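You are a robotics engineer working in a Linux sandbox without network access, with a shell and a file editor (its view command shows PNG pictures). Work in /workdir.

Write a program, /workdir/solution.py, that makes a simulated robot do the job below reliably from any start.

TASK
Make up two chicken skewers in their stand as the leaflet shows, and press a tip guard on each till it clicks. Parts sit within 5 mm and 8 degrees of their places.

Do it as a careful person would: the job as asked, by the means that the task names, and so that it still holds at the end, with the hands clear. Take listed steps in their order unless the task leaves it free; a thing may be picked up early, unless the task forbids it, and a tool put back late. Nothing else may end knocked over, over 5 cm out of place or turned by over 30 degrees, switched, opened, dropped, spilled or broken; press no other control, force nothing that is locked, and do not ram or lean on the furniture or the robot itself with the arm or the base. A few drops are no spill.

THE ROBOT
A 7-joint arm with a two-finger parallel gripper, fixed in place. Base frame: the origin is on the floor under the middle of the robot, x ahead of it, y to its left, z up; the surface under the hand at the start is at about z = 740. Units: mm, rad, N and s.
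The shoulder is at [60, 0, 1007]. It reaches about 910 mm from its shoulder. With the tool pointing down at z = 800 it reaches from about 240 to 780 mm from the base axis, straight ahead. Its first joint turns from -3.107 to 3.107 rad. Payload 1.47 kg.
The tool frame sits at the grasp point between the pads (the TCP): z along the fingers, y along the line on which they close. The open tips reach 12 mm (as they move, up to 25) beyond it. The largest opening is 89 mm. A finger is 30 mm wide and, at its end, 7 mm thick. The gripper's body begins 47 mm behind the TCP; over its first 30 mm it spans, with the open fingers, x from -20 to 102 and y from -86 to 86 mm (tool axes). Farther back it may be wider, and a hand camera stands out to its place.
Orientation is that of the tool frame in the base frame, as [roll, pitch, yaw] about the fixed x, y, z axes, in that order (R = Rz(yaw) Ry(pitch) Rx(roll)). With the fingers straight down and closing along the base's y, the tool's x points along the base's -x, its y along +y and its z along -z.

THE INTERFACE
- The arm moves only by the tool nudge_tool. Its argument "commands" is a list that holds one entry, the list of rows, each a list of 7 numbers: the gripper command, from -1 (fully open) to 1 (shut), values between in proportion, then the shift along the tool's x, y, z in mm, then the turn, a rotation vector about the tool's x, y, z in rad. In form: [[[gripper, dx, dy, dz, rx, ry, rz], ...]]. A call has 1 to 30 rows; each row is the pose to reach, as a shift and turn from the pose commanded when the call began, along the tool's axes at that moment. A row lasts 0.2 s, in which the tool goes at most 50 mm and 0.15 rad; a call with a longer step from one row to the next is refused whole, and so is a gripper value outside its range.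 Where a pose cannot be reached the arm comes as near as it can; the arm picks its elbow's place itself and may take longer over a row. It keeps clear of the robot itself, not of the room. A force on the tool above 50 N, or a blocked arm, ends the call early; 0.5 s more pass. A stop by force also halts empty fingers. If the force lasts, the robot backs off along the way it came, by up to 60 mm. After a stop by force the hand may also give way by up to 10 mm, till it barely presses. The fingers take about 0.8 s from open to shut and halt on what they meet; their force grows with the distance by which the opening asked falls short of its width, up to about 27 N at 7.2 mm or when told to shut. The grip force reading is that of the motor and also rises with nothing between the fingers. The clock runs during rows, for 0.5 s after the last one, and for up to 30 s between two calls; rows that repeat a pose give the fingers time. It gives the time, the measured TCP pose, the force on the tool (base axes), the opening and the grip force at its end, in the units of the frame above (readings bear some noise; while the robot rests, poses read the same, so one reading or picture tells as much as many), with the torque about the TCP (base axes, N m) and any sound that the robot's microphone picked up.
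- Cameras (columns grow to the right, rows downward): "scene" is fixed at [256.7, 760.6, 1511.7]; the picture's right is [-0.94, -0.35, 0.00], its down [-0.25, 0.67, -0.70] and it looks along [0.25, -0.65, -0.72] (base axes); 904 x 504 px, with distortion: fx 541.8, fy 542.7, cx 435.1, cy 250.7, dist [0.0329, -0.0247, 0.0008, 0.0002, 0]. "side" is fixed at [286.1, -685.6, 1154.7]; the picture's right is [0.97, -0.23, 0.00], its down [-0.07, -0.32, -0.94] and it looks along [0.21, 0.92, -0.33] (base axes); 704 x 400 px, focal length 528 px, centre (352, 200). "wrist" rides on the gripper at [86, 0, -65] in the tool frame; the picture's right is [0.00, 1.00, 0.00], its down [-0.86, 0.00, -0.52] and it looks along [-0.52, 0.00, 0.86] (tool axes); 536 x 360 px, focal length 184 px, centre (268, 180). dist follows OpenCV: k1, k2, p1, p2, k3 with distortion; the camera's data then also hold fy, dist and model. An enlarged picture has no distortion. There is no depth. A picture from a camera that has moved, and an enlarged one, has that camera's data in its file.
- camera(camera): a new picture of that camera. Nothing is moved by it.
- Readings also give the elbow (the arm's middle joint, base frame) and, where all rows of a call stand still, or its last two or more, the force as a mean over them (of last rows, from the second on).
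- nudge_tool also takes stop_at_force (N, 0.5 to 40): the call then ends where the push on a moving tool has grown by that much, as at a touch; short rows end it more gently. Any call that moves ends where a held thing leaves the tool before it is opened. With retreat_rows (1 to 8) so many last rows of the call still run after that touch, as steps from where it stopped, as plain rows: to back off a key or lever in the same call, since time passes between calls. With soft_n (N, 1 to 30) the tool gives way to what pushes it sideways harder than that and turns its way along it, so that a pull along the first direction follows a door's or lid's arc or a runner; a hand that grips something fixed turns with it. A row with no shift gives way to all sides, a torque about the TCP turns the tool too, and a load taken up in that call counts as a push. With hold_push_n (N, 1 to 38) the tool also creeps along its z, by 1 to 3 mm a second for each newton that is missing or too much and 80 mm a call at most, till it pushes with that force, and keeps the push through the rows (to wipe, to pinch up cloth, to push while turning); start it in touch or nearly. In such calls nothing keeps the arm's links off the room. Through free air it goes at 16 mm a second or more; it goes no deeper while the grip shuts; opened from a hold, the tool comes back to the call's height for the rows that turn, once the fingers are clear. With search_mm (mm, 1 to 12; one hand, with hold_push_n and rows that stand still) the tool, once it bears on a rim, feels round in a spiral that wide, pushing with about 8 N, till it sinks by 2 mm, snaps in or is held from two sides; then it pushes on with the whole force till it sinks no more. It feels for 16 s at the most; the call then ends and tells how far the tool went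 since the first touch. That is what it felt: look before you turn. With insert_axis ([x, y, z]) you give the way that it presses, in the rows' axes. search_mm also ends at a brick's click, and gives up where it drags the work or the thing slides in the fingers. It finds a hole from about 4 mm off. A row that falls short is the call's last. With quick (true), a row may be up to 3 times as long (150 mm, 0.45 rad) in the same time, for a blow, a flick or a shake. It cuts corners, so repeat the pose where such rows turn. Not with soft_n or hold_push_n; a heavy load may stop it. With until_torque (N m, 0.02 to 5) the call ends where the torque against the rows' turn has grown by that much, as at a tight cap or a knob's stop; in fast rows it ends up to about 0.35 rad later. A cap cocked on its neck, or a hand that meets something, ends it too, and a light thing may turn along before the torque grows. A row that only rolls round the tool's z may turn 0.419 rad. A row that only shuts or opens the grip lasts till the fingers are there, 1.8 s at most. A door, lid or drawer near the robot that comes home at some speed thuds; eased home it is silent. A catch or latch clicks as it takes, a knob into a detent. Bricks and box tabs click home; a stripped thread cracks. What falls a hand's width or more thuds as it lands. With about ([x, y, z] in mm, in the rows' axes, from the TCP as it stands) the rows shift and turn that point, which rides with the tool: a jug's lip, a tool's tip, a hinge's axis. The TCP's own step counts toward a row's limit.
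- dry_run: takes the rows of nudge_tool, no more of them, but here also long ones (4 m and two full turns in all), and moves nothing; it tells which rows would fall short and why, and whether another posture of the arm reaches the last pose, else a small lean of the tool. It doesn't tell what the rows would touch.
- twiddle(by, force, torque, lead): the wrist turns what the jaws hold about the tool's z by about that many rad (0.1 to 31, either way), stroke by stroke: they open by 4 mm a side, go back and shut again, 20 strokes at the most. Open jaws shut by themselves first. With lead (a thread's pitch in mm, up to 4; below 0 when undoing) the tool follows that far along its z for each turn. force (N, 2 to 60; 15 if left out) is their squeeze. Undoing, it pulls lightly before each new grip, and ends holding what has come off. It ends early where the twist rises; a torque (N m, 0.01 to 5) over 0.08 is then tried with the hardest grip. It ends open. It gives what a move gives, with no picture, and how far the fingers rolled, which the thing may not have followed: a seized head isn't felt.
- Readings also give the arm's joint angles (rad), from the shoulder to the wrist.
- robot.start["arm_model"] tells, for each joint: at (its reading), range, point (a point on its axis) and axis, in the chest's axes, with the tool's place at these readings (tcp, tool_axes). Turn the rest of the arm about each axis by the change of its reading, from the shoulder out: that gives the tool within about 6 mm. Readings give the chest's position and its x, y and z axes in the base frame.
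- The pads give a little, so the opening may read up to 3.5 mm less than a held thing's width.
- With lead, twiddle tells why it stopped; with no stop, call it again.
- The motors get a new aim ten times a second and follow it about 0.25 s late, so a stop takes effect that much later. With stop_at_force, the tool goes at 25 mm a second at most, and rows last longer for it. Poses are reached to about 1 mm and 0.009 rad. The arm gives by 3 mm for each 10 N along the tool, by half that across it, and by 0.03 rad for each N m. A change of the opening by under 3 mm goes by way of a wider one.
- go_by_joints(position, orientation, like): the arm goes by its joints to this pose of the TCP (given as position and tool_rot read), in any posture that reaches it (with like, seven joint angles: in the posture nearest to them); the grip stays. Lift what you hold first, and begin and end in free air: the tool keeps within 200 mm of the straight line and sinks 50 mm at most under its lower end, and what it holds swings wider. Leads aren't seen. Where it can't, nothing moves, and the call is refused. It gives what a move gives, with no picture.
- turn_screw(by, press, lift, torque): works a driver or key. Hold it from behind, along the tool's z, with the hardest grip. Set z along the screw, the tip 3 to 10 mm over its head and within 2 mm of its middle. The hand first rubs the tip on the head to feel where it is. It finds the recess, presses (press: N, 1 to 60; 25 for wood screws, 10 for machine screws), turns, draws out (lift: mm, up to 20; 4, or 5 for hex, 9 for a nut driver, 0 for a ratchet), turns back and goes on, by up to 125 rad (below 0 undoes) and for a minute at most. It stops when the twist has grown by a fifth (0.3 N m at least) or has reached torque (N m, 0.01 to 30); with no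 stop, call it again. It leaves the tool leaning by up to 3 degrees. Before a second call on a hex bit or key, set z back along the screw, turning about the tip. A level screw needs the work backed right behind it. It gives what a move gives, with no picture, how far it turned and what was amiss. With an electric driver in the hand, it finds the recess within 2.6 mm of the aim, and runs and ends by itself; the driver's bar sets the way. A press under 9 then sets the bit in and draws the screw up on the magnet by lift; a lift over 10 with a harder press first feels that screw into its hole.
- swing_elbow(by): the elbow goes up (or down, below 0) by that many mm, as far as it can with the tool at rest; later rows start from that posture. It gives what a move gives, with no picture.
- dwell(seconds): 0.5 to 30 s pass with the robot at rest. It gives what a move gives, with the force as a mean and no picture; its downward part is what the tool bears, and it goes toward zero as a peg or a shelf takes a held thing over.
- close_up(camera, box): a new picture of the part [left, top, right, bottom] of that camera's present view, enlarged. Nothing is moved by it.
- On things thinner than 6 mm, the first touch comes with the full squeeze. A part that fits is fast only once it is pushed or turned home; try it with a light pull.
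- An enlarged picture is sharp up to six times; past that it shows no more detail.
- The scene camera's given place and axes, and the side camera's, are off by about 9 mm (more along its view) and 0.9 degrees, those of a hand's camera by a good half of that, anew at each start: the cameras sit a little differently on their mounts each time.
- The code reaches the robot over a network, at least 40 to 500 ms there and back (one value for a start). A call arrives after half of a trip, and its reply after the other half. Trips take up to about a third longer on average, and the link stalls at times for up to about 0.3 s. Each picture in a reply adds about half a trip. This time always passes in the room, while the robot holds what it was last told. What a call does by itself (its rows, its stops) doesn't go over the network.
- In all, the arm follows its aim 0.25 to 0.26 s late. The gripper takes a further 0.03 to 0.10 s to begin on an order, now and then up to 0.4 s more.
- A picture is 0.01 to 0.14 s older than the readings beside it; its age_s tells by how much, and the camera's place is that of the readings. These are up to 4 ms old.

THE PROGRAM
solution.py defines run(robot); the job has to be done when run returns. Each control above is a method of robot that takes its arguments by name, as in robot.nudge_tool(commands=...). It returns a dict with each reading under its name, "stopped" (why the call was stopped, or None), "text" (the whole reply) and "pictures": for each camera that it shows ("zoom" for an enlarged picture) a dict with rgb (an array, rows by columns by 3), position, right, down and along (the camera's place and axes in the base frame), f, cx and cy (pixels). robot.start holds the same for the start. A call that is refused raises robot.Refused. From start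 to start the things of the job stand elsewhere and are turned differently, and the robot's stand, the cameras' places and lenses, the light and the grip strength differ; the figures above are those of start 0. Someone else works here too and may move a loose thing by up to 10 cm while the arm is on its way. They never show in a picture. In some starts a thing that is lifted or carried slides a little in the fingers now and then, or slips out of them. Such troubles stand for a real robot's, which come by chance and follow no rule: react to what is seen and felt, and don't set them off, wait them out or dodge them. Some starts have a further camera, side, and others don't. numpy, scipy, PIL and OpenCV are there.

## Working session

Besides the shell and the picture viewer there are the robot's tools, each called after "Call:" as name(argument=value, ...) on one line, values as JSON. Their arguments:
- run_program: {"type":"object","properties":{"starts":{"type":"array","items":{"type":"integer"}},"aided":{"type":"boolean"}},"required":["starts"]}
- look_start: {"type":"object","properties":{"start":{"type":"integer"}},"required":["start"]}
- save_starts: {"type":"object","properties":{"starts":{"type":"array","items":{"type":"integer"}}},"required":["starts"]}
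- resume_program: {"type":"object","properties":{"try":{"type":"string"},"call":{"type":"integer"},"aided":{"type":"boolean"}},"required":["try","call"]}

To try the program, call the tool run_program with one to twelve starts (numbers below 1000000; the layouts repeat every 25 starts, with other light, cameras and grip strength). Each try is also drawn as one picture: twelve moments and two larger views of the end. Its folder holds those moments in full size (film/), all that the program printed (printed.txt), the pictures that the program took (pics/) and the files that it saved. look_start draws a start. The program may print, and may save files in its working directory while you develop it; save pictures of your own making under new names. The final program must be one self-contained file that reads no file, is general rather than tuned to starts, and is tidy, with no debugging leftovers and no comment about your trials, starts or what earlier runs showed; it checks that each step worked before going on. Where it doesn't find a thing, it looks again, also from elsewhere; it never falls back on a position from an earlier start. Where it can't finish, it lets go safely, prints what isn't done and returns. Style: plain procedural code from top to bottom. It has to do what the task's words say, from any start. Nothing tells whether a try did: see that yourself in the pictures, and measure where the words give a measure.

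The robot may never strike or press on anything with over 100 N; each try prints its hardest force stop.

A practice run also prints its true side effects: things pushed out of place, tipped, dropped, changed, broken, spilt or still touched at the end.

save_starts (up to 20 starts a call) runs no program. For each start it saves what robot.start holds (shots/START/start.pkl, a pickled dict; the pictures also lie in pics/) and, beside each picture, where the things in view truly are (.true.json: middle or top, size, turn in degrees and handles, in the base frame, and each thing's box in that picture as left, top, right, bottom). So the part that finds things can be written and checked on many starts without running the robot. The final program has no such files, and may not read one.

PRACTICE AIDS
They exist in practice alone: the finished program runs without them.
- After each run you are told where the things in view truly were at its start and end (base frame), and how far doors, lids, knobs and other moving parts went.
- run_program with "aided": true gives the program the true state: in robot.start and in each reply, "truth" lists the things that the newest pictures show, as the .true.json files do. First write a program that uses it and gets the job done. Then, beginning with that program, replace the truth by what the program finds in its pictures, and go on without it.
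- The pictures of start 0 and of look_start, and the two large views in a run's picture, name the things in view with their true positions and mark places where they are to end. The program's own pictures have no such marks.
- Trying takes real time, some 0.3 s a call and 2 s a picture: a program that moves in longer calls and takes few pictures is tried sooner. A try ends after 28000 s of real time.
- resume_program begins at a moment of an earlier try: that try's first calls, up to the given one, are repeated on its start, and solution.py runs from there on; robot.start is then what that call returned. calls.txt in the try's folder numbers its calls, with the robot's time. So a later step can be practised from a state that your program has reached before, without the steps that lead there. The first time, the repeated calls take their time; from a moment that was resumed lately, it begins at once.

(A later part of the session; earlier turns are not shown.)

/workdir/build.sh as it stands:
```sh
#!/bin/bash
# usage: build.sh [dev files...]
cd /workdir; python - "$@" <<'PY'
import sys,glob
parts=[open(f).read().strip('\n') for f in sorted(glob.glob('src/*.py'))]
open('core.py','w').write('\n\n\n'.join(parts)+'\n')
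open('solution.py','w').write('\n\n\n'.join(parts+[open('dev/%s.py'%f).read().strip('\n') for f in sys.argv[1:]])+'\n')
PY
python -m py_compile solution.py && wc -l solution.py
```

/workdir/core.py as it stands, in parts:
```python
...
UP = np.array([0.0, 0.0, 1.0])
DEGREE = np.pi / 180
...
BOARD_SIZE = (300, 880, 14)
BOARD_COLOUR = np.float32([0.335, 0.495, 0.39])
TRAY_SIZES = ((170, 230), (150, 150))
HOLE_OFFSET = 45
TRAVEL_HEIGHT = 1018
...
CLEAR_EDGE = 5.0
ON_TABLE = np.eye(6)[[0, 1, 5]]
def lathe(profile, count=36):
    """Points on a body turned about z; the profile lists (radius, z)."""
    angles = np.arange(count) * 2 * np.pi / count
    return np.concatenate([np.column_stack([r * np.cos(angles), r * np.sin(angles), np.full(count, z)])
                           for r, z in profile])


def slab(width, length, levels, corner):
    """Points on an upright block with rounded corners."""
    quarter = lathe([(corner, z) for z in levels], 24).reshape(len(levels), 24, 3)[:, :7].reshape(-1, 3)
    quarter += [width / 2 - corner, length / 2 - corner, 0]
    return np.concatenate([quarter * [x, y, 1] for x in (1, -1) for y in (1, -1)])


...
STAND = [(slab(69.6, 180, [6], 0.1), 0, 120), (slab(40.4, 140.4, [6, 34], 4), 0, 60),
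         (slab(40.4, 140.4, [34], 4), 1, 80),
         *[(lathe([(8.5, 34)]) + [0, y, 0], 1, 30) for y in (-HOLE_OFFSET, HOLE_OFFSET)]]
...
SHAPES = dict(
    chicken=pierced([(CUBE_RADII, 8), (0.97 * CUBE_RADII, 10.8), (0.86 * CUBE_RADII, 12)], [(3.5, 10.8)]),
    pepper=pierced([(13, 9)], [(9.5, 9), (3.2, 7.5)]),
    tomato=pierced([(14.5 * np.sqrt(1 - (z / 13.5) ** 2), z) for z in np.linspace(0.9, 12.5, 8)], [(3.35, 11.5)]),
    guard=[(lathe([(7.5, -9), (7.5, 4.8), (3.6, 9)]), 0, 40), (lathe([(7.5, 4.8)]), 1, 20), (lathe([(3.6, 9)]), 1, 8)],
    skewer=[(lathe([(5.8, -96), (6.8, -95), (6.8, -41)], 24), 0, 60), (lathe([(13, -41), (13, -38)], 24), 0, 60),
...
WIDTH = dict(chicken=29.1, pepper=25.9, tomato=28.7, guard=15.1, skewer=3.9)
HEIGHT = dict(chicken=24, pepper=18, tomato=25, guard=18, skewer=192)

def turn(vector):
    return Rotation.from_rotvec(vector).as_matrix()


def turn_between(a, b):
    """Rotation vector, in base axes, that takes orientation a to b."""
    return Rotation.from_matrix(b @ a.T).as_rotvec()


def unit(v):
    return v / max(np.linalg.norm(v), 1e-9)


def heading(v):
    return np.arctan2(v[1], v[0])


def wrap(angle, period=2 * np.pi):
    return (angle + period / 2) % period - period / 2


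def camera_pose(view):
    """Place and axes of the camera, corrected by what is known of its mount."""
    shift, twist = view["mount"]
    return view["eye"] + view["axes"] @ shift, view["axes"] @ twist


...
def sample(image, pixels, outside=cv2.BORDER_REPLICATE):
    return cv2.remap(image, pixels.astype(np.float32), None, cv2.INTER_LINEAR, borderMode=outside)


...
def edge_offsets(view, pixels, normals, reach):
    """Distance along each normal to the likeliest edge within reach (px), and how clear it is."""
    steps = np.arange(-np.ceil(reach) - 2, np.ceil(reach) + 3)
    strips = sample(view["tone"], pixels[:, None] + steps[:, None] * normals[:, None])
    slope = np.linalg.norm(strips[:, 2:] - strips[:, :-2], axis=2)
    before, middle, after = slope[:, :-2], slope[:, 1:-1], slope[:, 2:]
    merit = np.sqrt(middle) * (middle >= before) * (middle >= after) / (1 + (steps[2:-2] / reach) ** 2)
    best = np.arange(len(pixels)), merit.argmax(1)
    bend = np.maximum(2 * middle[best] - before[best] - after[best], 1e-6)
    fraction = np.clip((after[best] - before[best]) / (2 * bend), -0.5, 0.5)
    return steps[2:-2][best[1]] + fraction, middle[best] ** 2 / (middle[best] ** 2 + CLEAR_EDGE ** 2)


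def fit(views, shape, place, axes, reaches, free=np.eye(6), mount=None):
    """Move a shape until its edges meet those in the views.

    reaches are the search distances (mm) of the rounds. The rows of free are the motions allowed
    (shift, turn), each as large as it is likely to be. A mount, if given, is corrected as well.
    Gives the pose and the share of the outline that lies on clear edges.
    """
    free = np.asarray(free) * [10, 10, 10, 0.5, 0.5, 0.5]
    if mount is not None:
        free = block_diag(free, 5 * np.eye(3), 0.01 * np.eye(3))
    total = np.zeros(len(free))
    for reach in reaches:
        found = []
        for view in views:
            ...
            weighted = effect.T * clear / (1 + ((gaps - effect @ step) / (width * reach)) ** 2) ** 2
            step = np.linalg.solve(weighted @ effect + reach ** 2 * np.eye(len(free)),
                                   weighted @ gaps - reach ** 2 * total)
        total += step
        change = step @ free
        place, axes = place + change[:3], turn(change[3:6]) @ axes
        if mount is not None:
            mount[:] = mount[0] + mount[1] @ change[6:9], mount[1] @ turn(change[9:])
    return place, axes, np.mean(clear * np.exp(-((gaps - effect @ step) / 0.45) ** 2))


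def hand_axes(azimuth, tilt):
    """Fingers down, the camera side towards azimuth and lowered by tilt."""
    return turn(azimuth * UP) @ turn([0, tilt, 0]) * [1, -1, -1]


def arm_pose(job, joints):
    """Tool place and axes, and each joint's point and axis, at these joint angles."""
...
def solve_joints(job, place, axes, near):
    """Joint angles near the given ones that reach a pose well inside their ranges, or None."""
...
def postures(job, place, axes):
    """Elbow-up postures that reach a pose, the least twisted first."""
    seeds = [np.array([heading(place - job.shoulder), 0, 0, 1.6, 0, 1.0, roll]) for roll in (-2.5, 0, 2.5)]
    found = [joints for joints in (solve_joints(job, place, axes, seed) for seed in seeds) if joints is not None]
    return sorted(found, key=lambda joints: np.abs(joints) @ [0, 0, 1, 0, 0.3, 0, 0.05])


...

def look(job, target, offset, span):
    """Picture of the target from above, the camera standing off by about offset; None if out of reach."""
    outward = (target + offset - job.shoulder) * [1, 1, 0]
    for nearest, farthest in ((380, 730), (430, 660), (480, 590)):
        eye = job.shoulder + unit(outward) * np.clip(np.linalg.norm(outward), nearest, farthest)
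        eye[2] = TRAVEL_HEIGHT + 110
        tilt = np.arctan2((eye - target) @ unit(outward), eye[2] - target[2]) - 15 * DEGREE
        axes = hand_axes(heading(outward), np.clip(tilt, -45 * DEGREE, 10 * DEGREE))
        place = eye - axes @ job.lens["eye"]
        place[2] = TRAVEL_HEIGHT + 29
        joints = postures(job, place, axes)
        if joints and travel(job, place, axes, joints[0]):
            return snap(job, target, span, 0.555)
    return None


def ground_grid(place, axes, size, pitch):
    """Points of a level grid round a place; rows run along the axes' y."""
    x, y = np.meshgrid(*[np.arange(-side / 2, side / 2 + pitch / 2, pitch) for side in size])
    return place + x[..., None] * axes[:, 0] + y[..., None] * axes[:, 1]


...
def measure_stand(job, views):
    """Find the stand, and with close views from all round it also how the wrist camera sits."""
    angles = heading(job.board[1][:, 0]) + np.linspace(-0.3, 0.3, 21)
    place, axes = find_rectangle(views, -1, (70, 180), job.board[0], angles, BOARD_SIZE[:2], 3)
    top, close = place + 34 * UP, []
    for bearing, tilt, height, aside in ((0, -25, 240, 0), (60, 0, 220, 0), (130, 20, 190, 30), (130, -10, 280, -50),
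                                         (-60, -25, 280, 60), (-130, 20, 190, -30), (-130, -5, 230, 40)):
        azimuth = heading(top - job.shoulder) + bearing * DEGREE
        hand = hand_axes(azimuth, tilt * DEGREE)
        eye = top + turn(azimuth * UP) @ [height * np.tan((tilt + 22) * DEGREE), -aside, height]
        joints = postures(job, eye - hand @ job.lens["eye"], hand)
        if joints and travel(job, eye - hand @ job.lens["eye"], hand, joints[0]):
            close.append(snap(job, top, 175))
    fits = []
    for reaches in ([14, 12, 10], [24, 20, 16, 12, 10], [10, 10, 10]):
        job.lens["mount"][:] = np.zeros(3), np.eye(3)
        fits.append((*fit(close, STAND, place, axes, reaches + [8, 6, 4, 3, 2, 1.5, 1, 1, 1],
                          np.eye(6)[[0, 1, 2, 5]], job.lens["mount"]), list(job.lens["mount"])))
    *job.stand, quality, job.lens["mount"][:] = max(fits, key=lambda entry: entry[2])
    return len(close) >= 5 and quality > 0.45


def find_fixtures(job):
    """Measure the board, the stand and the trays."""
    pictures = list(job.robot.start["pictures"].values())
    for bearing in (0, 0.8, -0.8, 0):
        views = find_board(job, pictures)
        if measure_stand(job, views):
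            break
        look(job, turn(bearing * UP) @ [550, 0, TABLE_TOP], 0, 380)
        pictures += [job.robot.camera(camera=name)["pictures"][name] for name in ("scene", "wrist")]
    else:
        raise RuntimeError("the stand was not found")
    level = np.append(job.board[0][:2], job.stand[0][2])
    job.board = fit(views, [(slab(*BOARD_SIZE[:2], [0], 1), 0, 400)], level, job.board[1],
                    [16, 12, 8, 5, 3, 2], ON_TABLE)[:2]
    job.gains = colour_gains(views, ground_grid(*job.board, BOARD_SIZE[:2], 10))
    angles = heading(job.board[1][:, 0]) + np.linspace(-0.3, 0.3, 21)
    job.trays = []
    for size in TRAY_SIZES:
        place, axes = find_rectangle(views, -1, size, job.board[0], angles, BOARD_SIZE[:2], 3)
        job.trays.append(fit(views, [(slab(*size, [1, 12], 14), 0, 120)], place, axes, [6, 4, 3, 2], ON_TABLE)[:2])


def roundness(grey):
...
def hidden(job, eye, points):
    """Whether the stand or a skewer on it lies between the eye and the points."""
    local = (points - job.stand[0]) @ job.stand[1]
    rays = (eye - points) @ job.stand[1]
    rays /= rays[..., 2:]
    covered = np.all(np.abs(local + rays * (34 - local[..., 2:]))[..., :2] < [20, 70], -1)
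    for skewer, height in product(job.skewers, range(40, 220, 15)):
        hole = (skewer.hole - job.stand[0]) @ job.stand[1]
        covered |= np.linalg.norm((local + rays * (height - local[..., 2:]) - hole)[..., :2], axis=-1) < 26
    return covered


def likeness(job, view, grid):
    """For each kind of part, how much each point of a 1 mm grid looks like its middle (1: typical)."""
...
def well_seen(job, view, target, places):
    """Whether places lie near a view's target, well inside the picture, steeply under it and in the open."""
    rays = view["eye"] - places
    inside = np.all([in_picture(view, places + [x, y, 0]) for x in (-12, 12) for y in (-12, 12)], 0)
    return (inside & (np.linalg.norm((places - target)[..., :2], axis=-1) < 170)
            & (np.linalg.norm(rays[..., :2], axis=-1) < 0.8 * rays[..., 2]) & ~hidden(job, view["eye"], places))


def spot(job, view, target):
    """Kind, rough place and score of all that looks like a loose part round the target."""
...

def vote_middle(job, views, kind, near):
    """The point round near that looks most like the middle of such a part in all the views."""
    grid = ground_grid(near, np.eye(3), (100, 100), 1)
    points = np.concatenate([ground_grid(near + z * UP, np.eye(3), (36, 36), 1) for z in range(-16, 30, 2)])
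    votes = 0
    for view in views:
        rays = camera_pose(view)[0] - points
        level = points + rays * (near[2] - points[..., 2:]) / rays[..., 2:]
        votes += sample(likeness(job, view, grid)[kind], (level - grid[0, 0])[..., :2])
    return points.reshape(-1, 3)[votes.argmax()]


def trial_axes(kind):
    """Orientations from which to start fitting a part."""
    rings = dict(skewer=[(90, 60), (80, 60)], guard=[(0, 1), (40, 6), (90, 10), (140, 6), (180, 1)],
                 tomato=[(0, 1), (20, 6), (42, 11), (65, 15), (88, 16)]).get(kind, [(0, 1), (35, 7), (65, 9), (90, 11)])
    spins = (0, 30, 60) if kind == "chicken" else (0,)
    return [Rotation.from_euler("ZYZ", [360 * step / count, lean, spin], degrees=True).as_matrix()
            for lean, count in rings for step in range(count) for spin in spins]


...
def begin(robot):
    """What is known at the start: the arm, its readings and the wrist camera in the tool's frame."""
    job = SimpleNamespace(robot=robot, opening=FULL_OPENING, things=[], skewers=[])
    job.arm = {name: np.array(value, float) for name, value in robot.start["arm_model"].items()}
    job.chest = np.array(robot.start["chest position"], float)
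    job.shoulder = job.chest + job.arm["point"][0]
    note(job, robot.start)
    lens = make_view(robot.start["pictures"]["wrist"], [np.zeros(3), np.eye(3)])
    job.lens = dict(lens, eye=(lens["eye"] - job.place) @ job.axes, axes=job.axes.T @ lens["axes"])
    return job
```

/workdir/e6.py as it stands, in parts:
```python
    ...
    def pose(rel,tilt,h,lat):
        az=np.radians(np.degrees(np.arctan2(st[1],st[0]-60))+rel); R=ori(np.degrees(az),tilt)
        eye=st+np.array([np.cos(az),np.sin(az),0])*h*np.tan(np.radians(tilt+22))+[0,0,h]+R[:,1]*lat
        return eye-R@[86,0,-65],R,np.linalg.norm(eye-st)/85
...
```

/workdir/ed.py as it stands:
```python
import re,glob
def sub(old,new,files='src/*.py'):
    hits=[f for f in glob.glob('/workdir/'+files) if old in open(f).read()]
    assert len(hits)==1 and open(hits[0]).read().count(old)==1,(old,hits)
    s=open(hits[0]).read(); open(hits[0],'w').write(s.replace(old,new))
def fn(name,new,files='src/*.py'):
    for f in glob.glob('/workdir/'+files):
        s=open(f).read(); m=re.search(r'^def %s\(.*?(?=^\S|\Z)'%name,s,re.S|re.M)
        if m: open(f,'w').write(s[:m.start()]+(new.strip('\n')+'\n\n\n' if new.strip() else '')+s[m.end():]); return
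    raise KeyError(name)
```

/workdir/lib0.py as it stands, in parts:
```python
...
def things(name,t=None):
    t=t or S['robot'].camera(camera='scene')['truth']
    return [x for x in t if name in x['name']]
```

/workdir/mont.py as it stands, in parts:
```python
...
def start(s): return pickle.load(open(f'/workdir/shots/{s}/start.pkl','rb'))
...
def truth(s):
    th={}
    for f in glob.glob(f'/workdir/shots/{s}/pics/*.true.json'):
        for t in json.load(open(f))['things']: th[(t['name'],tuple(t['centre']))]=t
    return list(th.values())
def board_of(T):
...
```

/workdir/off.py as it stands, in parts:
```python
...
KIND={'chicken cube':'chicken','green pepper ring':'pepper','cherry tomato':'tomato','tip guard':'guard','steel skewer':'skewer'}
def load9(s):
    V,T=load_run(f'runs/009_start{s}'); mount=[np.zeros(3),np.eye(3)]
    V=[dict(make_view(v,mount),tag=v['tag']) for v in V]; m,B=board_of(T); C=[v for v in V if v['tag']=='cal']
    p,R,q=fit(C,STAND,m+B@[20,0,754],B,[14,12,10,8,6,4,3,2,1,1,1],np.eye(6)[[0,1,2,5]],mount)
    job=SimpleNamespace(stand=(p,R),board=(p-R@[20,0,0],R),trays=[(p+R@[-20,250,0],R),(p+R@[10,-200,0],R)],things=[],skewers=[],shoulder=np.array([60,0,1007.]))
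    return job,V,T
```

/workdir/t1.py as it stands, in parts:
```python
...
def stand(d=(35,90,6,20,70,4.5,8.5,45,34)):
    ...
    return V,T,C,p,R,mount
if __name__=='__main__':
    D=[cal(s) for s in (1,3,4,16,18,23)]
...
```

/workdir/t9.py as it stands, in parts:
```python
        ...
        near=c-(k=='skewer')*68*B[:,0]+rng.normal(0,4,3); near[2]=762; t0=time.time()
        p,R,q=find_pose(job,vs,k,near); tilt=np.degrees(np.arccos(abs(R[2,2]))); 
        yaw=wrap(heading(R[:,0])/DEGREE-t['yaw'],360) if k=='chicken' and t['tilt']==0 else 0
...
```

View /workdir/v/a.png

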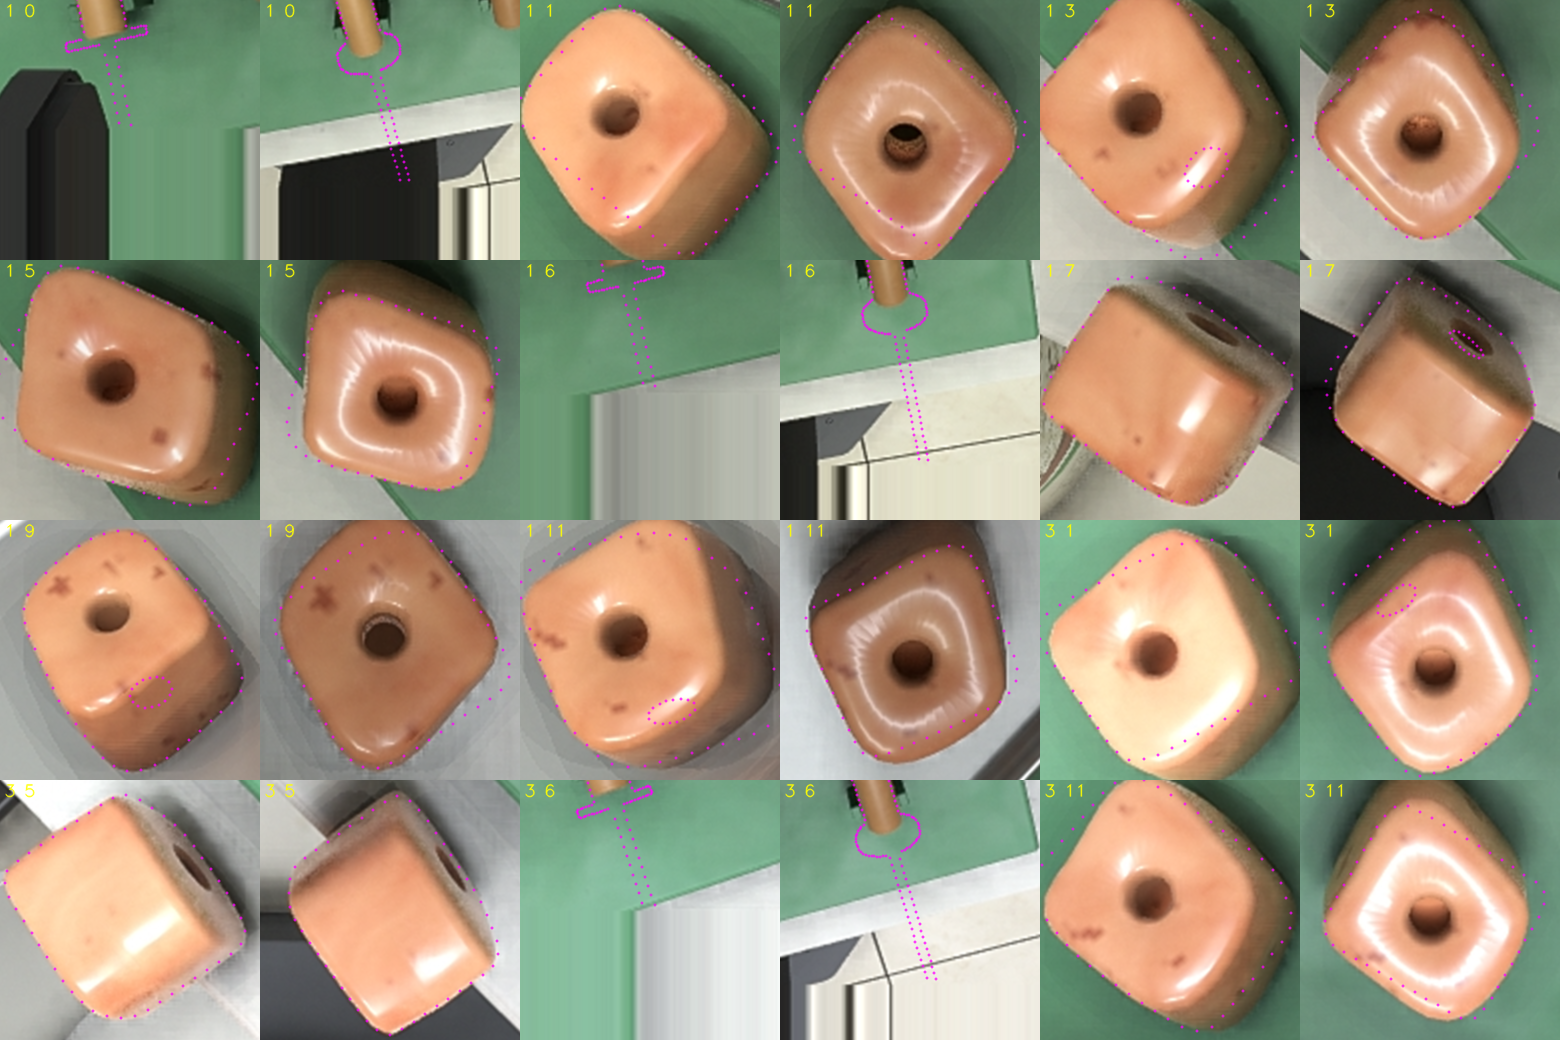

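```bash
cd /workdir && cat > src/35_relief.py <<'EOF'
def relief_cells(job, points):
    """Column and row of points in the height map, a 1 mm grid in the board's axes."""
    cells = (points[..., :2] - job.board[0][:2]) @ job.board[1][:2, :2] + np.array(RELIEF_SIZE) / 2 + 0.5
    return np.clip(cells.astype(np.int32), 0, np.int32(RELIEF_SIZE) - 1)


def height_above(job, relief, points):
    cells = relief_cells(job, points)
    return points[..., 2] - relief[cells[..., 1], cells[..., 0]]


def raise_relief(job, relief, points):
    """Add a convex body to the height map."""
    layer = cv2.fillConvexPoly(np.zeros_like(relief), cv2.convexHull(relief_cells(job, points)), points[:, 2].max())
    np.maximum(relief, layer, out=relief)


def fixed_relief(job):
    """Height map of the table, the leaflet, the board with its rests, the stand and the trays."""
    place, axes = job.board
    x, y = np.meshgrid(*[np.arange(side) - side / 2 for side in RELIEF_SIZE])
    relief = np.float32(place[2] - BOARD_SIZE[2] + np.clip((x - 180) * 1.4, 0, 275) * (np.abs(y) < 260) + 900 * (x > 400))
    bodies = [(job.board, slab(*BOARD_SIZE[:2], [0], 1))] + [(job.stand, part[0]) for part in STAND[:2]]
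    bodies += [(job.board, slab(12, 28, [19], 1) + [*rest, 0]) for rest in BOARD_RESTS]
    for (place, axes), points in bodies:
        raise_relief(job, relief, place + points @ axes.T)
    for (place, axes), size in zip(job.trays, TRAY_SIZES):
        for inset, height in ((0, 12), (14, 4)):
            rim = place + slab(*np.subtract(size, inset), [0], 12) @ axes.T
            cv2.fillConvexPoly(relief, cv2.convexHull(relief_cells(job, rim)), place[2] + height)
    return relief


def present_relief(job, without=None):
    """The height map with the standing skewers and the loose parts, save one."""
    relief = job.ground.copy()
    for skewer in job.skewers:
        raise_relief(job, relief, skewer.hole + lathe([(4, TIP_HEIGHT)]))
        raise_relief(job, relief, skewer.hole + lathe([(19 if skewer.parts else 13, skewer.filled)]))
    for thing in job.things:
        if thing is without or thing.score < SURE_SCORE:
            continue
        if thing.pose:
            for points, _, _ in SHAPES[thing.kind]:
                raise_relief(job, relief, thing.pose[0] + points @ thing.pose[1].T)
        else:
            foot = thing.place - height_above(job, job.ground, thing.place) * UP
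            raise_relief(job, relief, foot + lathe([BULK[thing.kind]]))
    return relief
EOF
python - <<'EOF'
from ed import *
sub('TRAY_SIZES =','BOARD_RESTS = list(product((-93, 42), (-320, -380)))\nRELIEF_SIZE = (900, 1500)\nSURE_SCORE = 0.6\nTIP_HEIGHT = 165\nTRAY_SIZES =')
sub('HEIGHT = dict','BULK = dict(chicken=(20, 27), pepper=(16, 24), tomato=(17, 27), guard=(11, 19), skewer=(32, 31))\nHEIGHT = dict')
sub('[6, 4, 3, 2], ON_TABLE)[:2])\n','[6, 4, 3, 2], ON_TABLE)[:2])\n    job.ground = fixed_relief(job)\n')
sub('''    return place, axes, np.mean(clear * np.exp(-((gaps - effect @ step) / 0.45) ** 2))''','''    hits = clear * np.exp(-((gaps - effect @ step) / 0.6) ** 2)
    return place, axes, np.sum(hits - 0.2) / len(views) / sum(count for _, facing, count in shape if facing >= 0) / 0.8''')
sub('Gives the pose and the share of the outline that lies on clear edges.','Gives the pose and its quality: about 1 if all of the outline lies on clear edges, 0 for a chance match.')
sub('quality > 0.45','quality > 0.35')
fn('vote_middle','''
def vote_middles(job, views, kind, near):
    """The points round near that look most like such a part's middle in all views: upright at rest, and at all."""
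    grid = ground_grid(near, np.eye(3), (100, 100), 1)
    points = np.concatenate([ground_grid(near + z * UP, np.eye(3), (36, 36), 1) for z in range(-16, 30, 2)])
    votes = 0
    for view in views:
        rays = camera_pose(view)[0] - points
        level = points + rays * (near[2] - points[..., 2:]) / rays[..., 2:]
        votes += sample(likeness(job, view, grid)[kind], (level - grid[0, 0])[..., :2])
    resting = np.abs(height_above(job, job.ground, points) - min(HEIGHT[kind] / 2, 17)) <= 1
    return points.reshape(-1, 3)[[(votes + 9 * resting).argmax(), votes.argmax()]]
''')
fn('trial_axes','''
def trial_axes(kind, lean):
    """Orientations from which to start fitting a part that leans by so many degrees."""
    count = max(1, round(np.sin(lean * DEGREE) * dict(skewer=60, tomato=16).get(kind, 10)))
    spins = range(0, 360 if count == 1 else 90, 22) if kind == "chicken" else (0,)
    return [Rotation.from_euler("ZYZ", [360 * step / count, lean, spin], degrees=True).as_matrix()
            for step in range(count) for spin in spins]
''')
fn('find_pose','''
def best_fits(views, kind, starts, reaches, count=1, free=np.eye(6)):
    fits = [fit(views, SHAPES[kind], place, axes, reaches, free) for place, axes, *_ in starts]
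    return sorted(fits, key=lambda entry: -entry[2])[:count]


def find_pose(job, views, kind, near):
    """Place, axes and quality of the best fit of a part that lies about at near."""
    resting, anywhere = vote_middles(job, views, kind, near)
    found = []
    for lean in LEANS[kind]:
        if kind == "skewer":
            starts = [(anywhere + 68 * axes[:, 2], axes) for axes in trial_axes(kind, lean)]
            starts = [(place + slide * axes[:, 2], axes) for place, axes, _ in best_fits(views, kind, starts, [6, 4, 2], 3)
                      for slide in range(-16, 17, 4)]
        else:
            starts = [(anywhere if lean % 180 else resting, axes) for axes in trial_axes(kind, lean)]
            starts = best_fits(views, kind, starts, [3, 3, 2], 2, np.eye(6) if lean % 180 else ON_TABLE)
        if kind == "chicken":
            starts = [(place, axes @ turn([flip, 0, 0]) @ turn(quarter * np.pi / 2 * UP))
                      for place, axes, _ in starts for flip in (0, np.pi) for quarter in range(4)]
        place, axes, quality = best_fits(views, kind, starts, [3, 2, 1.5, 1, 1])[0]
        body = np.concatenate([points for points, _, _ in SHAPES[kind]])
        gap = height_above(job, job.ground, place + body @ axes.T).min()
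        found.append((place, axes, quality - 0.04 * max(gap - (6 if kind == "skewer" else 2.5), 0)))
    place, axes, quality = max(found, key=lambda entry: entry[2] + 0.05 * entry[1][2, 2] ** 2)
    gap = height_above(job, job.ground, place) - HEIGHT[kind] / 2
    if abs(axes[2, 2]) > np.cos((12 if kind == "guard" else 5) * DEGREE) and abs(gap) < 3:
        level = turn(np.cross(axes[:, 2], UP) * np.sign(axes[2, 2])) @ axes
        place, axes, _ = fit(views, SHAPES[kind], place - gap * UP, level, [1.5, 1], ON_TABLE)
    return place, axes, quality
''')
sub('BULK = dict','LEANS = dict(chicken=(0, 35, 65, 90, 180), pepper=(0, 35, 65, 90), tomato=(0, 20, 42, 65, 88),\n             guard=(0, 40, 90, 130, 180), skewer=(90, 80))\nBULK = dict')
sub("    return job,V,T","    job.ground=fixed_relief(job)\n    return job,V,T",'off.py')
EOF
./build.sh; sed -i 's/q<.45/q<.35/' t9.py; python t9.py
```

```text
596 solution.py
1 7 chicken 3 90 [-0.84  0.43 -0.78 -3.08  0.    0.42  0.94]
3 5 chicken 2 90 [-0.25 -0.05  0.32 -2.31  0.    0.53  0.65]
3 6 skewer 3 90 [ 1.07 -0.66  2.85 -1.77  0.    0.36  0.95]
4 8 pepper 3 90 [ 0.45 -0.83  1.8  -0.02  0.    0.42  0.19]
4 13 guard 3 0 [0.08 0.61 0.   0.   0.   0.24 0.17]
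16 3 chicken 3 35 [ 0.03 -0.35  0.64  2.51  0.    0.63  1.  ]
16 8 pepper 2 90 [-0.22  0.01  1.01 -0.4   0.    0.49  0.14]
18 8 pepper 3 38 [ 0.86  0.38  0.63 -0.2   0.    0.82  0.2 ]
23 7 chicken 3 0 [0.32 0.57 0.38 5.14 0.81 0.63 1.03]
skewer [ 0.4   0.11  0.73 -0.46  0.    0.42  0.96] [0.46 0.4  0.95 0.51 0.   0.05 0.04] 0.36232855822871063
chicken [-0.11  0.04  0.02  0.06 -0.35  0.63  0.98] [0.42 0.27 0.19 1.15 0.89 0.08 0.07] 0.42440059592083085
pepper [ 0.17  0.07  0.29 -0.05  0.    0.65  0.19] [0.47 0.49 0.55 0.12 0.   0.13 0.02] 0.4151625327615813
tomato [0.07 0.18 0.5  0.   0.   0.7  0.28] [0.47 0.29 0.   0.   0.   0.09 0.01] 0.51007537839589
guard [0.02 0.03 0.    nan 0.   0.58 0.17] [0.41 0.47 0.    nan 0.   0.15 0.02] 0.23691554329827366/workdir/t9.py:11: RuntimeWarning: invalid value encountered in arccos
  p,R,q=find_pose(job,vs,k,near); tilt=np.degrees(np.arccos(abs(R[2,2])));
```

```bash
cd /workdir && python - <<'EOF'
from ed import *
sub('''    slope = np.linalg.norm(strips[:, 2:] - strips[:, :-2], axis=2)
''','''    change = np.abs(strips[:, 2:] - strips[:, :-2])
    change[..., 0] = 2 * CLEAR_EDGE * np.log1p(change[..., 0] / CLEAR_EDGE) / 2  # glints count less than colour
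    slope = np.linalg.norm(change, axis=2)
''')
sub("2 * CLEAR_EDGE * np.log1p(change[..., 0] / CLEAR_EDGE) / 2","4 * np.log1p(change[..., 0] / 2)")
EOF
./build.sh; sed -i 's/np.arccos(abs(R\[2,2\]))/np.arccos(min(1,abs(R[2,2])))/' t9.py; python t9.py
```

```text
598 solution.py
1 7 chicken 3 90 [-0.99  0.56 -1.28 -2.49  0.    0.49  1.05]
3 5 chicken 2 90 [-0.09  0.22  1.43 -2.21  0.    0.48  0.68]
3 12 guard 3 0 [ 0.65  0.15 -0.    0.    0.    0.33  0.19]
4 8 pepper 3 90 [ 0.5  -0.55  1.32 -0.11  0.    0.4   0.24]
16 3 chicken 3 35 [-0.03 -0.32  0.32  1.79  0.    0.61  1.21]
16 8 pepper 2 90 [-0.31  0.19  0.68 -1.33  0.    0.44  0.16]
18 8 pepper 3 38 [ 0.79  0.38  0.33 -0.18  0.    0.77  0.28]
skewer [ 0.36  0.21  0.07 -0.35  0.    0.55  1.14] [0.39 0.41 0.84 0.52 0.   0.07 0.13] 0.36981921791963773
chicken [-0.15  0.08  0.01 -0.08 -0.3   0.63  1.14] [0.45 0.28 0.32 0.63 0.75 0.08 0.14] 0.4620183973800378
pepper [ 0.08  0.15  0.19 -0.13  0.    0.63  0.22] [0.45 0.52 0.39 0.36 0.   0.13 0.03] 0.4016031466615162
tomato [0.03 0.24 0.5  0.   0.   0.72 0.33] [0.52 0.32 0.   0.   0.   0.08 0.03] 0.5263507529303554
guard [-0.06  0.12  0.    0.    0.    0.58  0.19] [0.49 0.5  0.   0.   0.   0.13 0.02] 0.32756821519072027
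```

```bash
cd /workdir && cat > src/50_find.py <<'EOF'
def scan(job, target, offset=0):
    """Look down at a place and bring the list of loose parts there up to date."""
    view = look(job, target, offset, 260)
    if view is None:
        return
    unseen = [thing for thing in job.things if not well_seen(job, view, target, thing.place)]
    for new in spot(job, view, target):
        old = min((thing for thing in job.things if thing.kind == new.kind), default=None,
                  key=lambda thing: distance(thing.place, new.place))
        apart = distance(old.place, new.place) / (2 if new.kind == "skewer" else 1) if old else np.inf
        if apart < 19:
            unseen = [thing for thing in unseen if thing is not old]
        unseen.append(old if apart < 9 and old.pose else new)
    job.things = unseen


def survey(job, round_=0):
    """Look over the whole board and its margins; later rounds look from other places."""
    place, axes = job.board
    offset = turn(2.4 * round_ * UP) @ [90, 0, 0] * (round_ > 0)
    for row, y in enumerate(np.linspace(-430, 430, 6)):
        for x in (-110, 80)[::(-1) ** row]:
            scan(job, place + axes @ [x, y, 8], offset)


def look_round(job, target, span, count=3, phase=0.0, watch=()):
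    """Views of a target from well spread places that have the watched points in clear sight."""
    eyes = [eye_place(job, target + turn((step + phase) * np.pi / 6 * UP) @ [radius, 0, 0])
            for radius in (170, 90) for step in range(12)]
    eyes = [eye for eye in eyes if not any(hidden(job, eye, point) for point in watch)] or eyes
    chosen = [min(eyes[:len(eyes) // 2 + 1], key=lambda eye: distance(eye, job.place))]
    while len(chosen) < count:
        chosen.append(max(eyes, key=lambda eye: min(min(distance(eye, other) for other in chosen), 290)))
    return [view for view in (look(job, target, eye - target, span) for eye in chosen) if view]


def examine(job, thing):
    """Measure a loose part's pose; what turns out not to be such a part is struck off the list."""
    for phase in (0, 0.5):
        views = look_round(job, thing.place, 300 if thing.kind == "skewer" else 100, 3, phase, [thing.place])
        if thing.kind == "skewer" and len(views) > 1:
            middle = find_pose(job, views, thing.kind, thing.place)[0]
            views = look_round(job, middle, 200, 3, phase, [thing.place, middle])
        if len(views) > 1:
            place, axes, quality = find_pose(job, views, thing.kind, thing.place)
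            if quality > GOOD_FIT:
                thing.pose, thing.views, thing.score = (place, axes), views, 1.0
                thing.place = place - (68 * axes[:, 2] if thing.kind == "skewer" else 0)
                return True
        if thing.score < SURE_SCORE:
            break
    thing.score = min(thing.score, SURE_SCORE)
    return False
EOF
cat > src/60_plan.py <<'EOF'
def hand_points(width, opening):
    """Points on the hand, and on the room that its fingers sweep between two openings."""
    inner, outer = width / 2, opening / 2
    boxes = [((-15, 15), (inner, outer + 7), (-20, 25.2), 3), ((-11, 11), (outer + 7, outer + 14), (-20, 16), 4),
             ((-21, 21), (outer, outer + 26), (-48, -13), 6), ((-20, 20), (outer + 26, outer + 54), (-80, -33), 7),
             ((-23, 23), (0, 56), (-75, -45), 7), ((-40, 40), (0, 56), (-160, -75), 8),
             ((-60, -40), (0, 21), (-133, -75), 7), ((40, 120), (0, 32), (-150, -54), 8)]
    points = []
    for *sides, pitch in boxes:
        block = np.stack(np.meshgrid(*[np.linspace(*side, int(np.ptp(side) / pitch) + 2) for side in sides]), -1)
        surface = np.ones(block.shape[:3], bool)
        surface[1:-1, 1:-1, 1:-1] = False
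        points += [block[surface], block[surface] * [1, -1, 1]]
    return np.concatenate(points)


def room_below(job, relief, points, places, axes):
    """How far the hand could still sink from each of the places."""
    return height_above(job, relief, np.asarray(places)[:, None] + points @ axes.T).min(1)


def way_down(job, relief, points, place, axes, lift, hang=0):
    """A posture high up from which the arm gets to a pose, the last lift mm straight down; or None."""
    above = place + lift * UP
    top = max(TRAVEL_HEIGHT + max(hang, -(points @ axes[2]).min()), above[2])
    belly = lathe([(r, -np.sqrt(68 ** 2 - r ** 2)) for r in range(0, 68, 9)])
    for inward in (0, 70, -70, 140):
        high = np.append(place[:2], top) + inward * unit((job.shoulder - place) * [1, 1, 0])
        if inward and room_below(job, relief, points, np.linspace(above, high, 30), axes).min() < 15:
            continue
        for first in postures(job, high, axes):
            joints = first
            for stop in ((high + above) / 2, place):
                last, joints = joints, solve_joints(job, stop, axes, joints)
                if joints is None or np.abs(joints - last).max() > 0.9:
                    break
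                elbow, wrist, flange = arm_pose(job, joints)[2][[3, 5, 6]]
                links = [*np.linspace(elbow, wrist, 6), flange - 40 * axes[:, 2], flange - 100 * axes[:, 2]]
                if room_below(job, relief, belly, [link for link in links if distance(link, job.shoulder) > 170]
                              or [high], np.eye(3)).min() < 10:
                    break
            else:
                return SimpleNamespace(high=high, above=above, place=place, axes=axes, joints=first)
    return None


def release_options(job, reliefs, points, kind, goal, tilt, holds):
    """For each hold, the costs and tool poses with which a part held at this tilt is let go at the goal."""
    square = goal.yaw is not None
    options = [[] for _ in holds]
    for azimuth in (goal.yaw + np.arange(4) * np.pi / 2 if square else np.arange(12) * np.pi / 6):
        axes = hand_axes(azimuth, tilt - goal.lean)
        places = goal.place + GRIP_SPOT.get(kind, 0) * UP - holds @ axes.T
        tight, roomy = (np.maximum(1 - room_below(job, relief, points, places, axes), 0) for relief in reliefs)
        awkward = abs(abs(wrap(azimuth - heading(goal.place - job.shoulder))) - 2.0)
        for index in np.flatnonzero(tight <= goal.fall):
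            cost = 0.06 * tight[index] + min(0.02 * (roomy - tight)[index], 1.5) + 0.15 * awkward
            options[index].append((cost, places[index] + tight[index] * UP, axes))
    return [sorted(entries, key=lambda entry: entry[0]) for entries in options]


def grasp_options(job, reliefs, points, thing, goal):
    """All grasps that leave room for the hand at the part and at the goal, with their costs and releases."""
    kind, (middle, frame) = thing.kind, thing.pose
    holds = np.array([[x, 0, z] for x in (0, 4, -4, 8, -8) for z in HOLD_DEPTHS[kind]], float)
    hold_costs = 0.015 * holds[:, 0] ** 2 + 0.015 * (holds[:, 2] - HOLD_DEPTHS[kind][0]) ** 2
    ends = [frame] if kind in ("skewer", "guard") else [frame, frame * [1, -1, -1]]
    azimuths = np.arange(4) * np.pi / 2 if kind == "chicken" else np.arange(24) * np.pi / 12
    options = []
    for tilt in (tilt for tilt in TILTS if -1.1 < tilt - goal.lean < 1.6):
        releases = None
        for end, azimuth in product(ends, azimuths):
            axes = end @ hand_axes(azimuth + (kind != "chicken") * heading(end[2]), tilt)
            if axes[2, 2] > -0.6 or abs(axes[2, 1]) > 0.65:
                continue
            releases = releases or release_options(job, reliefs, points[1], kind, goal, tilt, holds)
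            usable = np.flatnonzero([len(entries) for entries in releases])
            places = middle + GRIP_SPOT.get(kind, 0) * frame[:, 2] - holds[usable] @ axes.T
            margin = 1.4 if abs(frame[2, 2]) > 0.9999 else 2.5
            tight, roomy = (room_below(job, *pair, places, axes) > margin for pair in zip(reliefs, points))
            cost = 2 * (1 + axes[2, 2]) + 6 * abs(axes[2, 1]) + 0.2 * (end is not frame)
            cost += 3 * sum(distance(middle, place) < 15 and np.linalg.norm(turn_between(axes, other)) < 0.4
                            for place, other in job.failed)
            for index, place, spacious in zip(usable[tight], places[tight], roomy[tight]):
                for extra, *release in releases[index]:
                    part_x = release[1] @ axes.T @ frame[:, 0]
                    askew = goal.yaw is not None and abs(wrap(heading(part_x) - goal.yaw)) > 0.5
                    options.append((cost + hold_costs[index] + 1.5 * (not spacious) + extra + 0.7 * askew,
                                    (place, axes), release, spacious))
    return sorted(options, key=lambda entry: entry[0])


def plan_move(job, thing, goal):
    """The best way that the arm can follow to take a part and let it go at the goal, or None."""
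    relief = present_relief(job, thing)
    reliefs = [cv2.dilate(relief, cv2.getStructuringElement(cv2.MORPH_ELLIPSE, (size, size))) for size in (5, 11)]
    openings = WIDTH[thing.kind] + np.array([8, 22 if thing.kind == "skewer" else 14])
    points = [hand_points(WIDTH[thing.kind], opening) for opening in openings]
    hang = HEIGHT[thing.kind] / 2 + GRIP_SPOT.get(thing.kind, 0) + 20
    hopeless = set()
    for cost, grasp, release, spacious in grasp_options(job, reliefs, points, thing, goal):
        keys = (0, grasp[1].tobytes()), (1, release[1].tobytes())
        if hopeless.intersection(keys):
            continue
        ways = (way_down(job, reliefs[1], points[1], *grasp, 55),
                way_down(job, reliefs[1], points[1], *release, goal.depth + 25, hang))
        if all(ways):
            return SimpleNamespace(thing=thing, goal=goal, take=ways[0], leave=ways[1], cost=cost,
                                   opening=openings[int(spacious)], release=openings[1])
        hopeless.update(key for key, way in zip(keys, ways) if not way)
    return None


def plan_detour(job, thing):
    """A way to set a part down on a free spot, more upright, from where it can be taken better."""
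    relief = present_relief(job, thing)
    grid = ground_grid(*job.board, RELIEF_SIZE, 1)[:-1, :-1]
    flat = (cv2.morphologyEx(relief, cv2.MORPH_GRADIENT, np.ones((3, 3))) < 1) & (np.abs(relief - grid[..., 2]) < 5)
    merit = np.minimum(cv2.distanceTransform(np.uint8(flat), cv2.DIST_L2, 5), 50 + HEIGHT[thing.kind] / 4)
    merit -= 0.3 * np.maximum(np.abs(distance(grid, job.shoulder) - 480) - 130, 0)
    merit -= 0.3 * np.maximum(200 - distance(grid, job.stand[0]), 0)
    ground = np.append(grid.reshape(-1, 3)[merit.argmax(), :2], relief.flat[merit.argmax()])
    body = np.concatenate([points for points, _, _ in SHAPES[thing.kind]])
    for lean in np.array((90,) if thing.kind == "skewer" else (0, 90, 120)) * DEGREE:
        rise = -(body @ turn([0, lean, 0])[2]).min() - GRIP_SPOT.get(thing.kind, 0)
        plan = plan_move(job, thing, SimpleNamespace(place=ground + rise * UP, yaw=None, lean=lean, depth=10,
                                                     fall=8 if lean else 3, skewer=None, detour=True))
        if plan:
            return plan
    return None
EOF
python - <<'EOF'
from ed import *
sub('def heading(v):','''def distance(a, b):
    """Distance as seen from above."""
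    return np.linalg.norm((a - b)[..., :2], axis=-1)


def heading(v):''')
sub('np.linalg.norm((places - target)[..., :2], axis=-1) < 170','distance(places, target) < 170')
sub('''        covered |= np.linalg.norm((local + rays * (height - local[..., 2:]) - hole)[..., :2], axis=-1) < 26''','''        covered |= ((distance(local + rays * (height - local[..., 2:]), hole) < 26)
                    & (height > local[..., 2]) & (distance(local, hole) > 10))''')
sub("< [20, 70], -1)","< [20, 70], -1) & (local[..., 2] < 34)")
sub('def look(job,','''def eye_place(job, over, nearest=380, farthest=730):
    """The place for the wrist camera, at travel height and within reach, that is nearest over a point."""
    radius = np.clip(distance(over, job.shoulder), nearest, farthest)
    return np.append(job.shoulder[:2] + radius * unit((over - job.shoulder)[:2]), TRAVEL_HEIGHT + 110)


def look(job,''')
sub('''    for nearest, farthest in ((380, 730), (430, 660), (480, 590)):
        eye = job.shoulder + unit(outward) * np.clip(np.linalg.norm(outward), nearest, farthest)
        eye[2] = TRAVEL_HEIGHT + 110
''','''    for limits in ((), (430, 660), (480, 590)):
        eye = eye_place(job, target + offset, *limits)
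''')
sub('BULK = dict','''GRIP_SPOT = dict(skewer=9)
HOLD_DEPTHS = dict(chicken=(16, 18, 20, 22, 24, 27), pepper=(18, 20, 22, 24, 26), tomato=(15, 17, 19, 21, 22.5),
                   guard=(18, 20, 22, 24), skewer=(16.5, 19, 21))
BULK = dict''')
sub('SURE_SCORE = 0.6','SURE_SCORE = 0.6\nGOOD_FIT = 0.22\nTILTS = np.array([-60, -45, -30, -15, 0, 10, 18, 25, 32, 45, 55, 65, 78, 90, 120, 150]) * DEGREE')
sub('''    for (place, axes), points in bodies:''','''    bodies += [((job.shoulder, np.eye(3)), lathe([(90, 0)]))]
    for (place, axes), points in bodies:''')
sub('the stand and the trays."""\n    place, axes = job.board','the stand, the trays and the arm\'s foot."""\n    place, axes = job.board')
sub('things=[], skewers=[]','things=[], skewers=[], failed=[]')
EOF
./build.sh; cat > t10.py <<'EOF'
from off import *
from mont import start
def mk(s):
    job=begin(SimpleNamespace(start=start(s))); T=truth(s); m,B=board_of(T); m[2]=754
    job.board=(m,B); job.stand=(m+B@[20,0,0],B); job.trays=[(m+B@[0,250,0],B),(m+B@[30,-200,0],B)]; job.ground=fixed_relief(job)
    for t in T:
        if t['name'] not in KIND: continue
        k=KIND[t['name']]; c=np.array(t['centre']); R=turn(t['yaw']*DEGREE*UP)
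        if k=='skewer': R=R@turn([-np.pi/2,0,0])
        elif t['tilt']: R=(B if abs(((c-m)@B)[1])<440 else turn(np.pi/2*UP)@B)@turn([0,-t['tilt']*DEGREE,0])
        else: c[2]+=HEIGHT[k]/2-height_above(job,job.ground,c)
        job.things.append(SimpleNamespace(kind=k,place=c,score=1,pose=None,true=(c,R)))
    return job
if __name__=='__main__':
  for s in map(int,sys.argv[1:]):
    job=mk(s); out=[]; t0=time.time(); holes=[job.stand[0]+job.stand[1]@[0,y,34] for y in (45,-45)]
    for n,k in enumerate(('skewer','chicken','pepper','chicken','tomato','chicken','guard')):
        for i,h in enumerate(holes):
            sk=job.skewers[i] if n else None
            z,d=(69,27) if n==0 else (163,11) if k=='guard' else (sk.filled+HEIGHT[k]/2,165-sk.filled)
            goal=SimpleNamespace(place=h+z*UP,yaw=.4*n+i if k=='chicken' else None,lean=0,depth=d,fall=0 if k in('skewer','guard') else 32)
            plan=None
            for th in [t for t in job.things if t.kind==k]:
                th.pose=th.true; p=plan_move(job,th,goal)
                if p and (not plan or p.cost<plan.cost): plan=p
                if plan and plan.cost<3.2: break
            if not plan:
                if not [t for t in job.things if t.kind==k]: out.append('--'); continue
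                plan=plan_detour(job,th); out.append('DETOUR' if plan else 'NONE')
            if plan:
                th=plan.thing; hold=(th.pose[0]-plan.take.place)@plan.take.axes
                out.append('%s%.1f/t%.0f/f%.0f%s'%(k[0],plan.cost,-np.degrees(np.arctan2(plan.leave.axes[2,0],-plan.leave.axes[2,2])),(plan.leave.place+plan.leave.axes@hold-plan.goal.place)[2],'!'*int(plan.opening<plan.release)))
            job.things=[t for t in job.things if t is not th]
            if n==0: job.skewers.append(SimpleNamespace(hole=h,filled=31,parts=[]))
            else: sk.filled+=HEIGHT[k]; sk.parts.append(k)
    print(s,'%.0fs'%(time.time()-t0),' '.join(out).replace('-0','0'))
EOF
export OMP_NUM_THREADS=1 OPENBLAS_NUM_THREADS=1; python t10.py 0 1 & python t10.py 18 23; wait
```

```text
802 solution.py
0 19s s1.7/t65/f0! s0.1/t78/f0 c1.6/t32/f12 c1.7/t32/f12 p3.1/t32/f0! p1.1/t32/f0 c2.2/t10/f12 c0.8/t-30/f0 t0.1/t10/f0 t0.0/t0/f0 c1.1/t0/f0 c0.0/t0/f0 g0.2/t0/f0 g0.2/t0/f0
1 23s s1.7/t65/f0! s0.2/t65/f0 c1.6/t32/f12 c2.4/t32/f12 p1.5/t32/f0 p1.1/t32/f0 c1.2/t0/f18 c1.1/t78/f6 t0.1/t10/f0 t0.0/t0/f0 c0.4/t-15/f0 c0.6/t10/f0 g0.5/t0/f0 g0.2/t0/f0
18 33s s1.7/t78/f0! s0.2/t65/f0 c2.3/t32/f12 c1.7/t32/f12 p1.1/t32/f0 p1.1/t45/f1 c0.9/t32/f0 c0.9/t32/f0 t0.0/t0/f0 t0.0/t0/f0 c0.0/t0/f0 NONE g0.2/t0/f0 g0.2/t0/f0
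23 19s s1.7/t65/f0! s0.1/t78/f0 c2.4/t32/f12 c1.6/t32/f12 p1.1/t32/f0 p1.1/t32/f0 c1.0/t-30/f0 c0.9/t32/f0 t0.1/t10/f0 t0.0/t0/f0 c0.0/t0/f0 c0.0/t0/f0 g0.2/t0/f0 g0.2/t0/f0
```

```bash
cd /workdir && cat > t11.py <<'EOF'
from t10 import *
job=mk(18); th=max(job.things,key=lambda t:t.place[0]); th.pose=th.true; c,R=th.pose
for q in range(4):
    for tilt in (-60,-45,-30,25,32):
        A=R@hand_axes(q*np.pi/2,tilt*DEGREE); p=c-A@[0,0,20]
        if A[0,2]>0: print(q,tilt,A[:,2],[postures(job,p+d,A)[:1] for d in np.array(([0,0,0],[0,0,55],[-140,0,270]))])
for t in (0,10,20,30,45):
    print(t,[max([r for r in range(600,1000,10) if postures(job,np.array([60.+r,0,z]),hand_axes(0,-t*DEGREE))]) for z in (790,1045)])
EOF
OMP_NUM_THREADS=1 python t11.py
```

```text
0 25 [ 0.33  0.26 -0.91] [[], [], [array([-0.2 ,  0.44,  0.09,  1.32,  0.3 ,  1.09,  2.25])]]
0 32 [ 0.42  0.33 -0.85] [[array([-0.12,  1.34,  0.01,  0.59,  0.51,  0.86,  2.09])], [array([-0.12,  1.24, -0.01,  0.61,  0.5 ,  0.93,  2.13])], [array([-0.24,  0.37,  0.11,  1.47,  0.44,  0.95,  2.14])]]
1 -60 [ 0.53 -0.68 -0.5 ] [[array([ 0.33,  1.37, -0.42,  0.77, -0.84,  0.78,  1.77])], [array([ 0.33,  1.23, -0.38,  0.87, -0.87,  0.8 ,  1.73])], [array([ 0.27,  0.36, -0.06,  1.66, -1.19,  0.98,  1.78])]]
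1 -45 [ 0.44 -0.56 -0.71] [[array([ 0.21,  1.39, -0.26,  0.58, -0.57,  0.88,  1.42])], [array([ 0.21,  1.26, -0.23,  0.67, -0.6 ,  0.91,  1.39])], [array([ 0.17,  0.38, -0.  ,  1.52, -0.84,  0.99,  1.46])]]
1 -30 [ 0.31 -0.39 -0.87] [[], [], [array([ 0.07,  0.46,  0.06,  1.3 , -0.52,  1.15,  1.19])]]
2 -60 [ 0.68  0.53 -0.5 ] [[array([-0.38,  1.22,  0.42,  1.05,  1.08,  0.5 , -1.89])], [array([-0.37,  1.09,  0.38,  1.12,  1.09,  0.53, -1.82])], [array([-0.24,  0.26,  0.03,  1.79,  1.29,  0.76, -1.75])]]
2 -45 [ 0.56  0.44 -0.71] [[array([-0.22,  1.2 ,  0.2 ,  0.95,  0.75,  0.59, -1.41])], [array([-0.22,  1.08,  0.16,  0.99,  0.74,  0.64, -1.35])], [array([-0.16,  0.29, -0.03,  1.66,  0.84,  0.8 , -1.33])]]
2 -30 [ 0.39  0.31 -0.87] [[], [], [array([-0.06,  0.39, -0.11,  1.42,  0.5 ,  1.01, -1.02])]]
3 25 [ 0.26 -0.33 -0.91] [[], [], [array([ 0.19,  0.51, -0.14,  1.2 , -0.31,  1.2 , -2.08])]]
3 32 [ 0.33 -0.42 -0.85] [[], [], [array([ 0.24,  0.45, -0.16,  1.34, -0.45,  1.09, -1.97])]]
0 [720, 650]
10 [760, 700]
20 [800, 750]
30 [830, 800]
45 [870, 850]
```

```bash
cd /workdir && cat > t11.py <<'EOF'
from t10 import *
job=mk(18); th=max(job.things,key=lambda t:t.place[0]); th.pose=th.true; c,R=th.pose
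job.things=[th]; job.skewers=[SimpleNamespace(hole=job.stand[0]+job.stand[1]@[0,y,34],filled=120,parts=[1]) for y in (45,-45)]
rel=cv2.dilate(present_relief(job,th),np.ones((9,9))); pts=hand_points(29,43)
A=R@hand_axes(0,32*DEGREE); p=c-A@[4,0,20]
print(room_below(job,rel,pts,[p],A),way_down(job,rel,pts,p,A,55))
high=np.r_[p[:2],1049]+[-140,0,0]; q=postures(job,high,A); print(q); q=q[0]
for stop in ((high+p+55*UP)/2,p): q=solve_joints(job,stop,A,q); print(q)
EOF
OMP_NUM_THREADS=1 python t11.py
```

```text
[1.76] namespace(high=array([ 802.36,  -23.25, 1047.32]), above=array([872.32, -25.44, 844.08]), place=array([872.32, -25.44, 789.08]), axes=array([[-0.67, -0.62,  0.42],
       [-0.52,  0.79,  0.33],
       [-0.53,  0.  , -0.85]]), joints=array([-0.24,  0.7 ,  0.18,  1.01,  0.31,  1.05,  2.25]))
[array([-0.24,  0.38,  0.11,  1.47,  0.44,  0.93,  2.13]), array([-0.01,  0.39, -0.17,  1.46,  0.57,  0.97,  2.07])]
[-0.2   0.72  0.12  1.25  0.43  0.82  2.11]
[-0.15  1.37  0.12  0.53  0.37  0.88  2.15]
```

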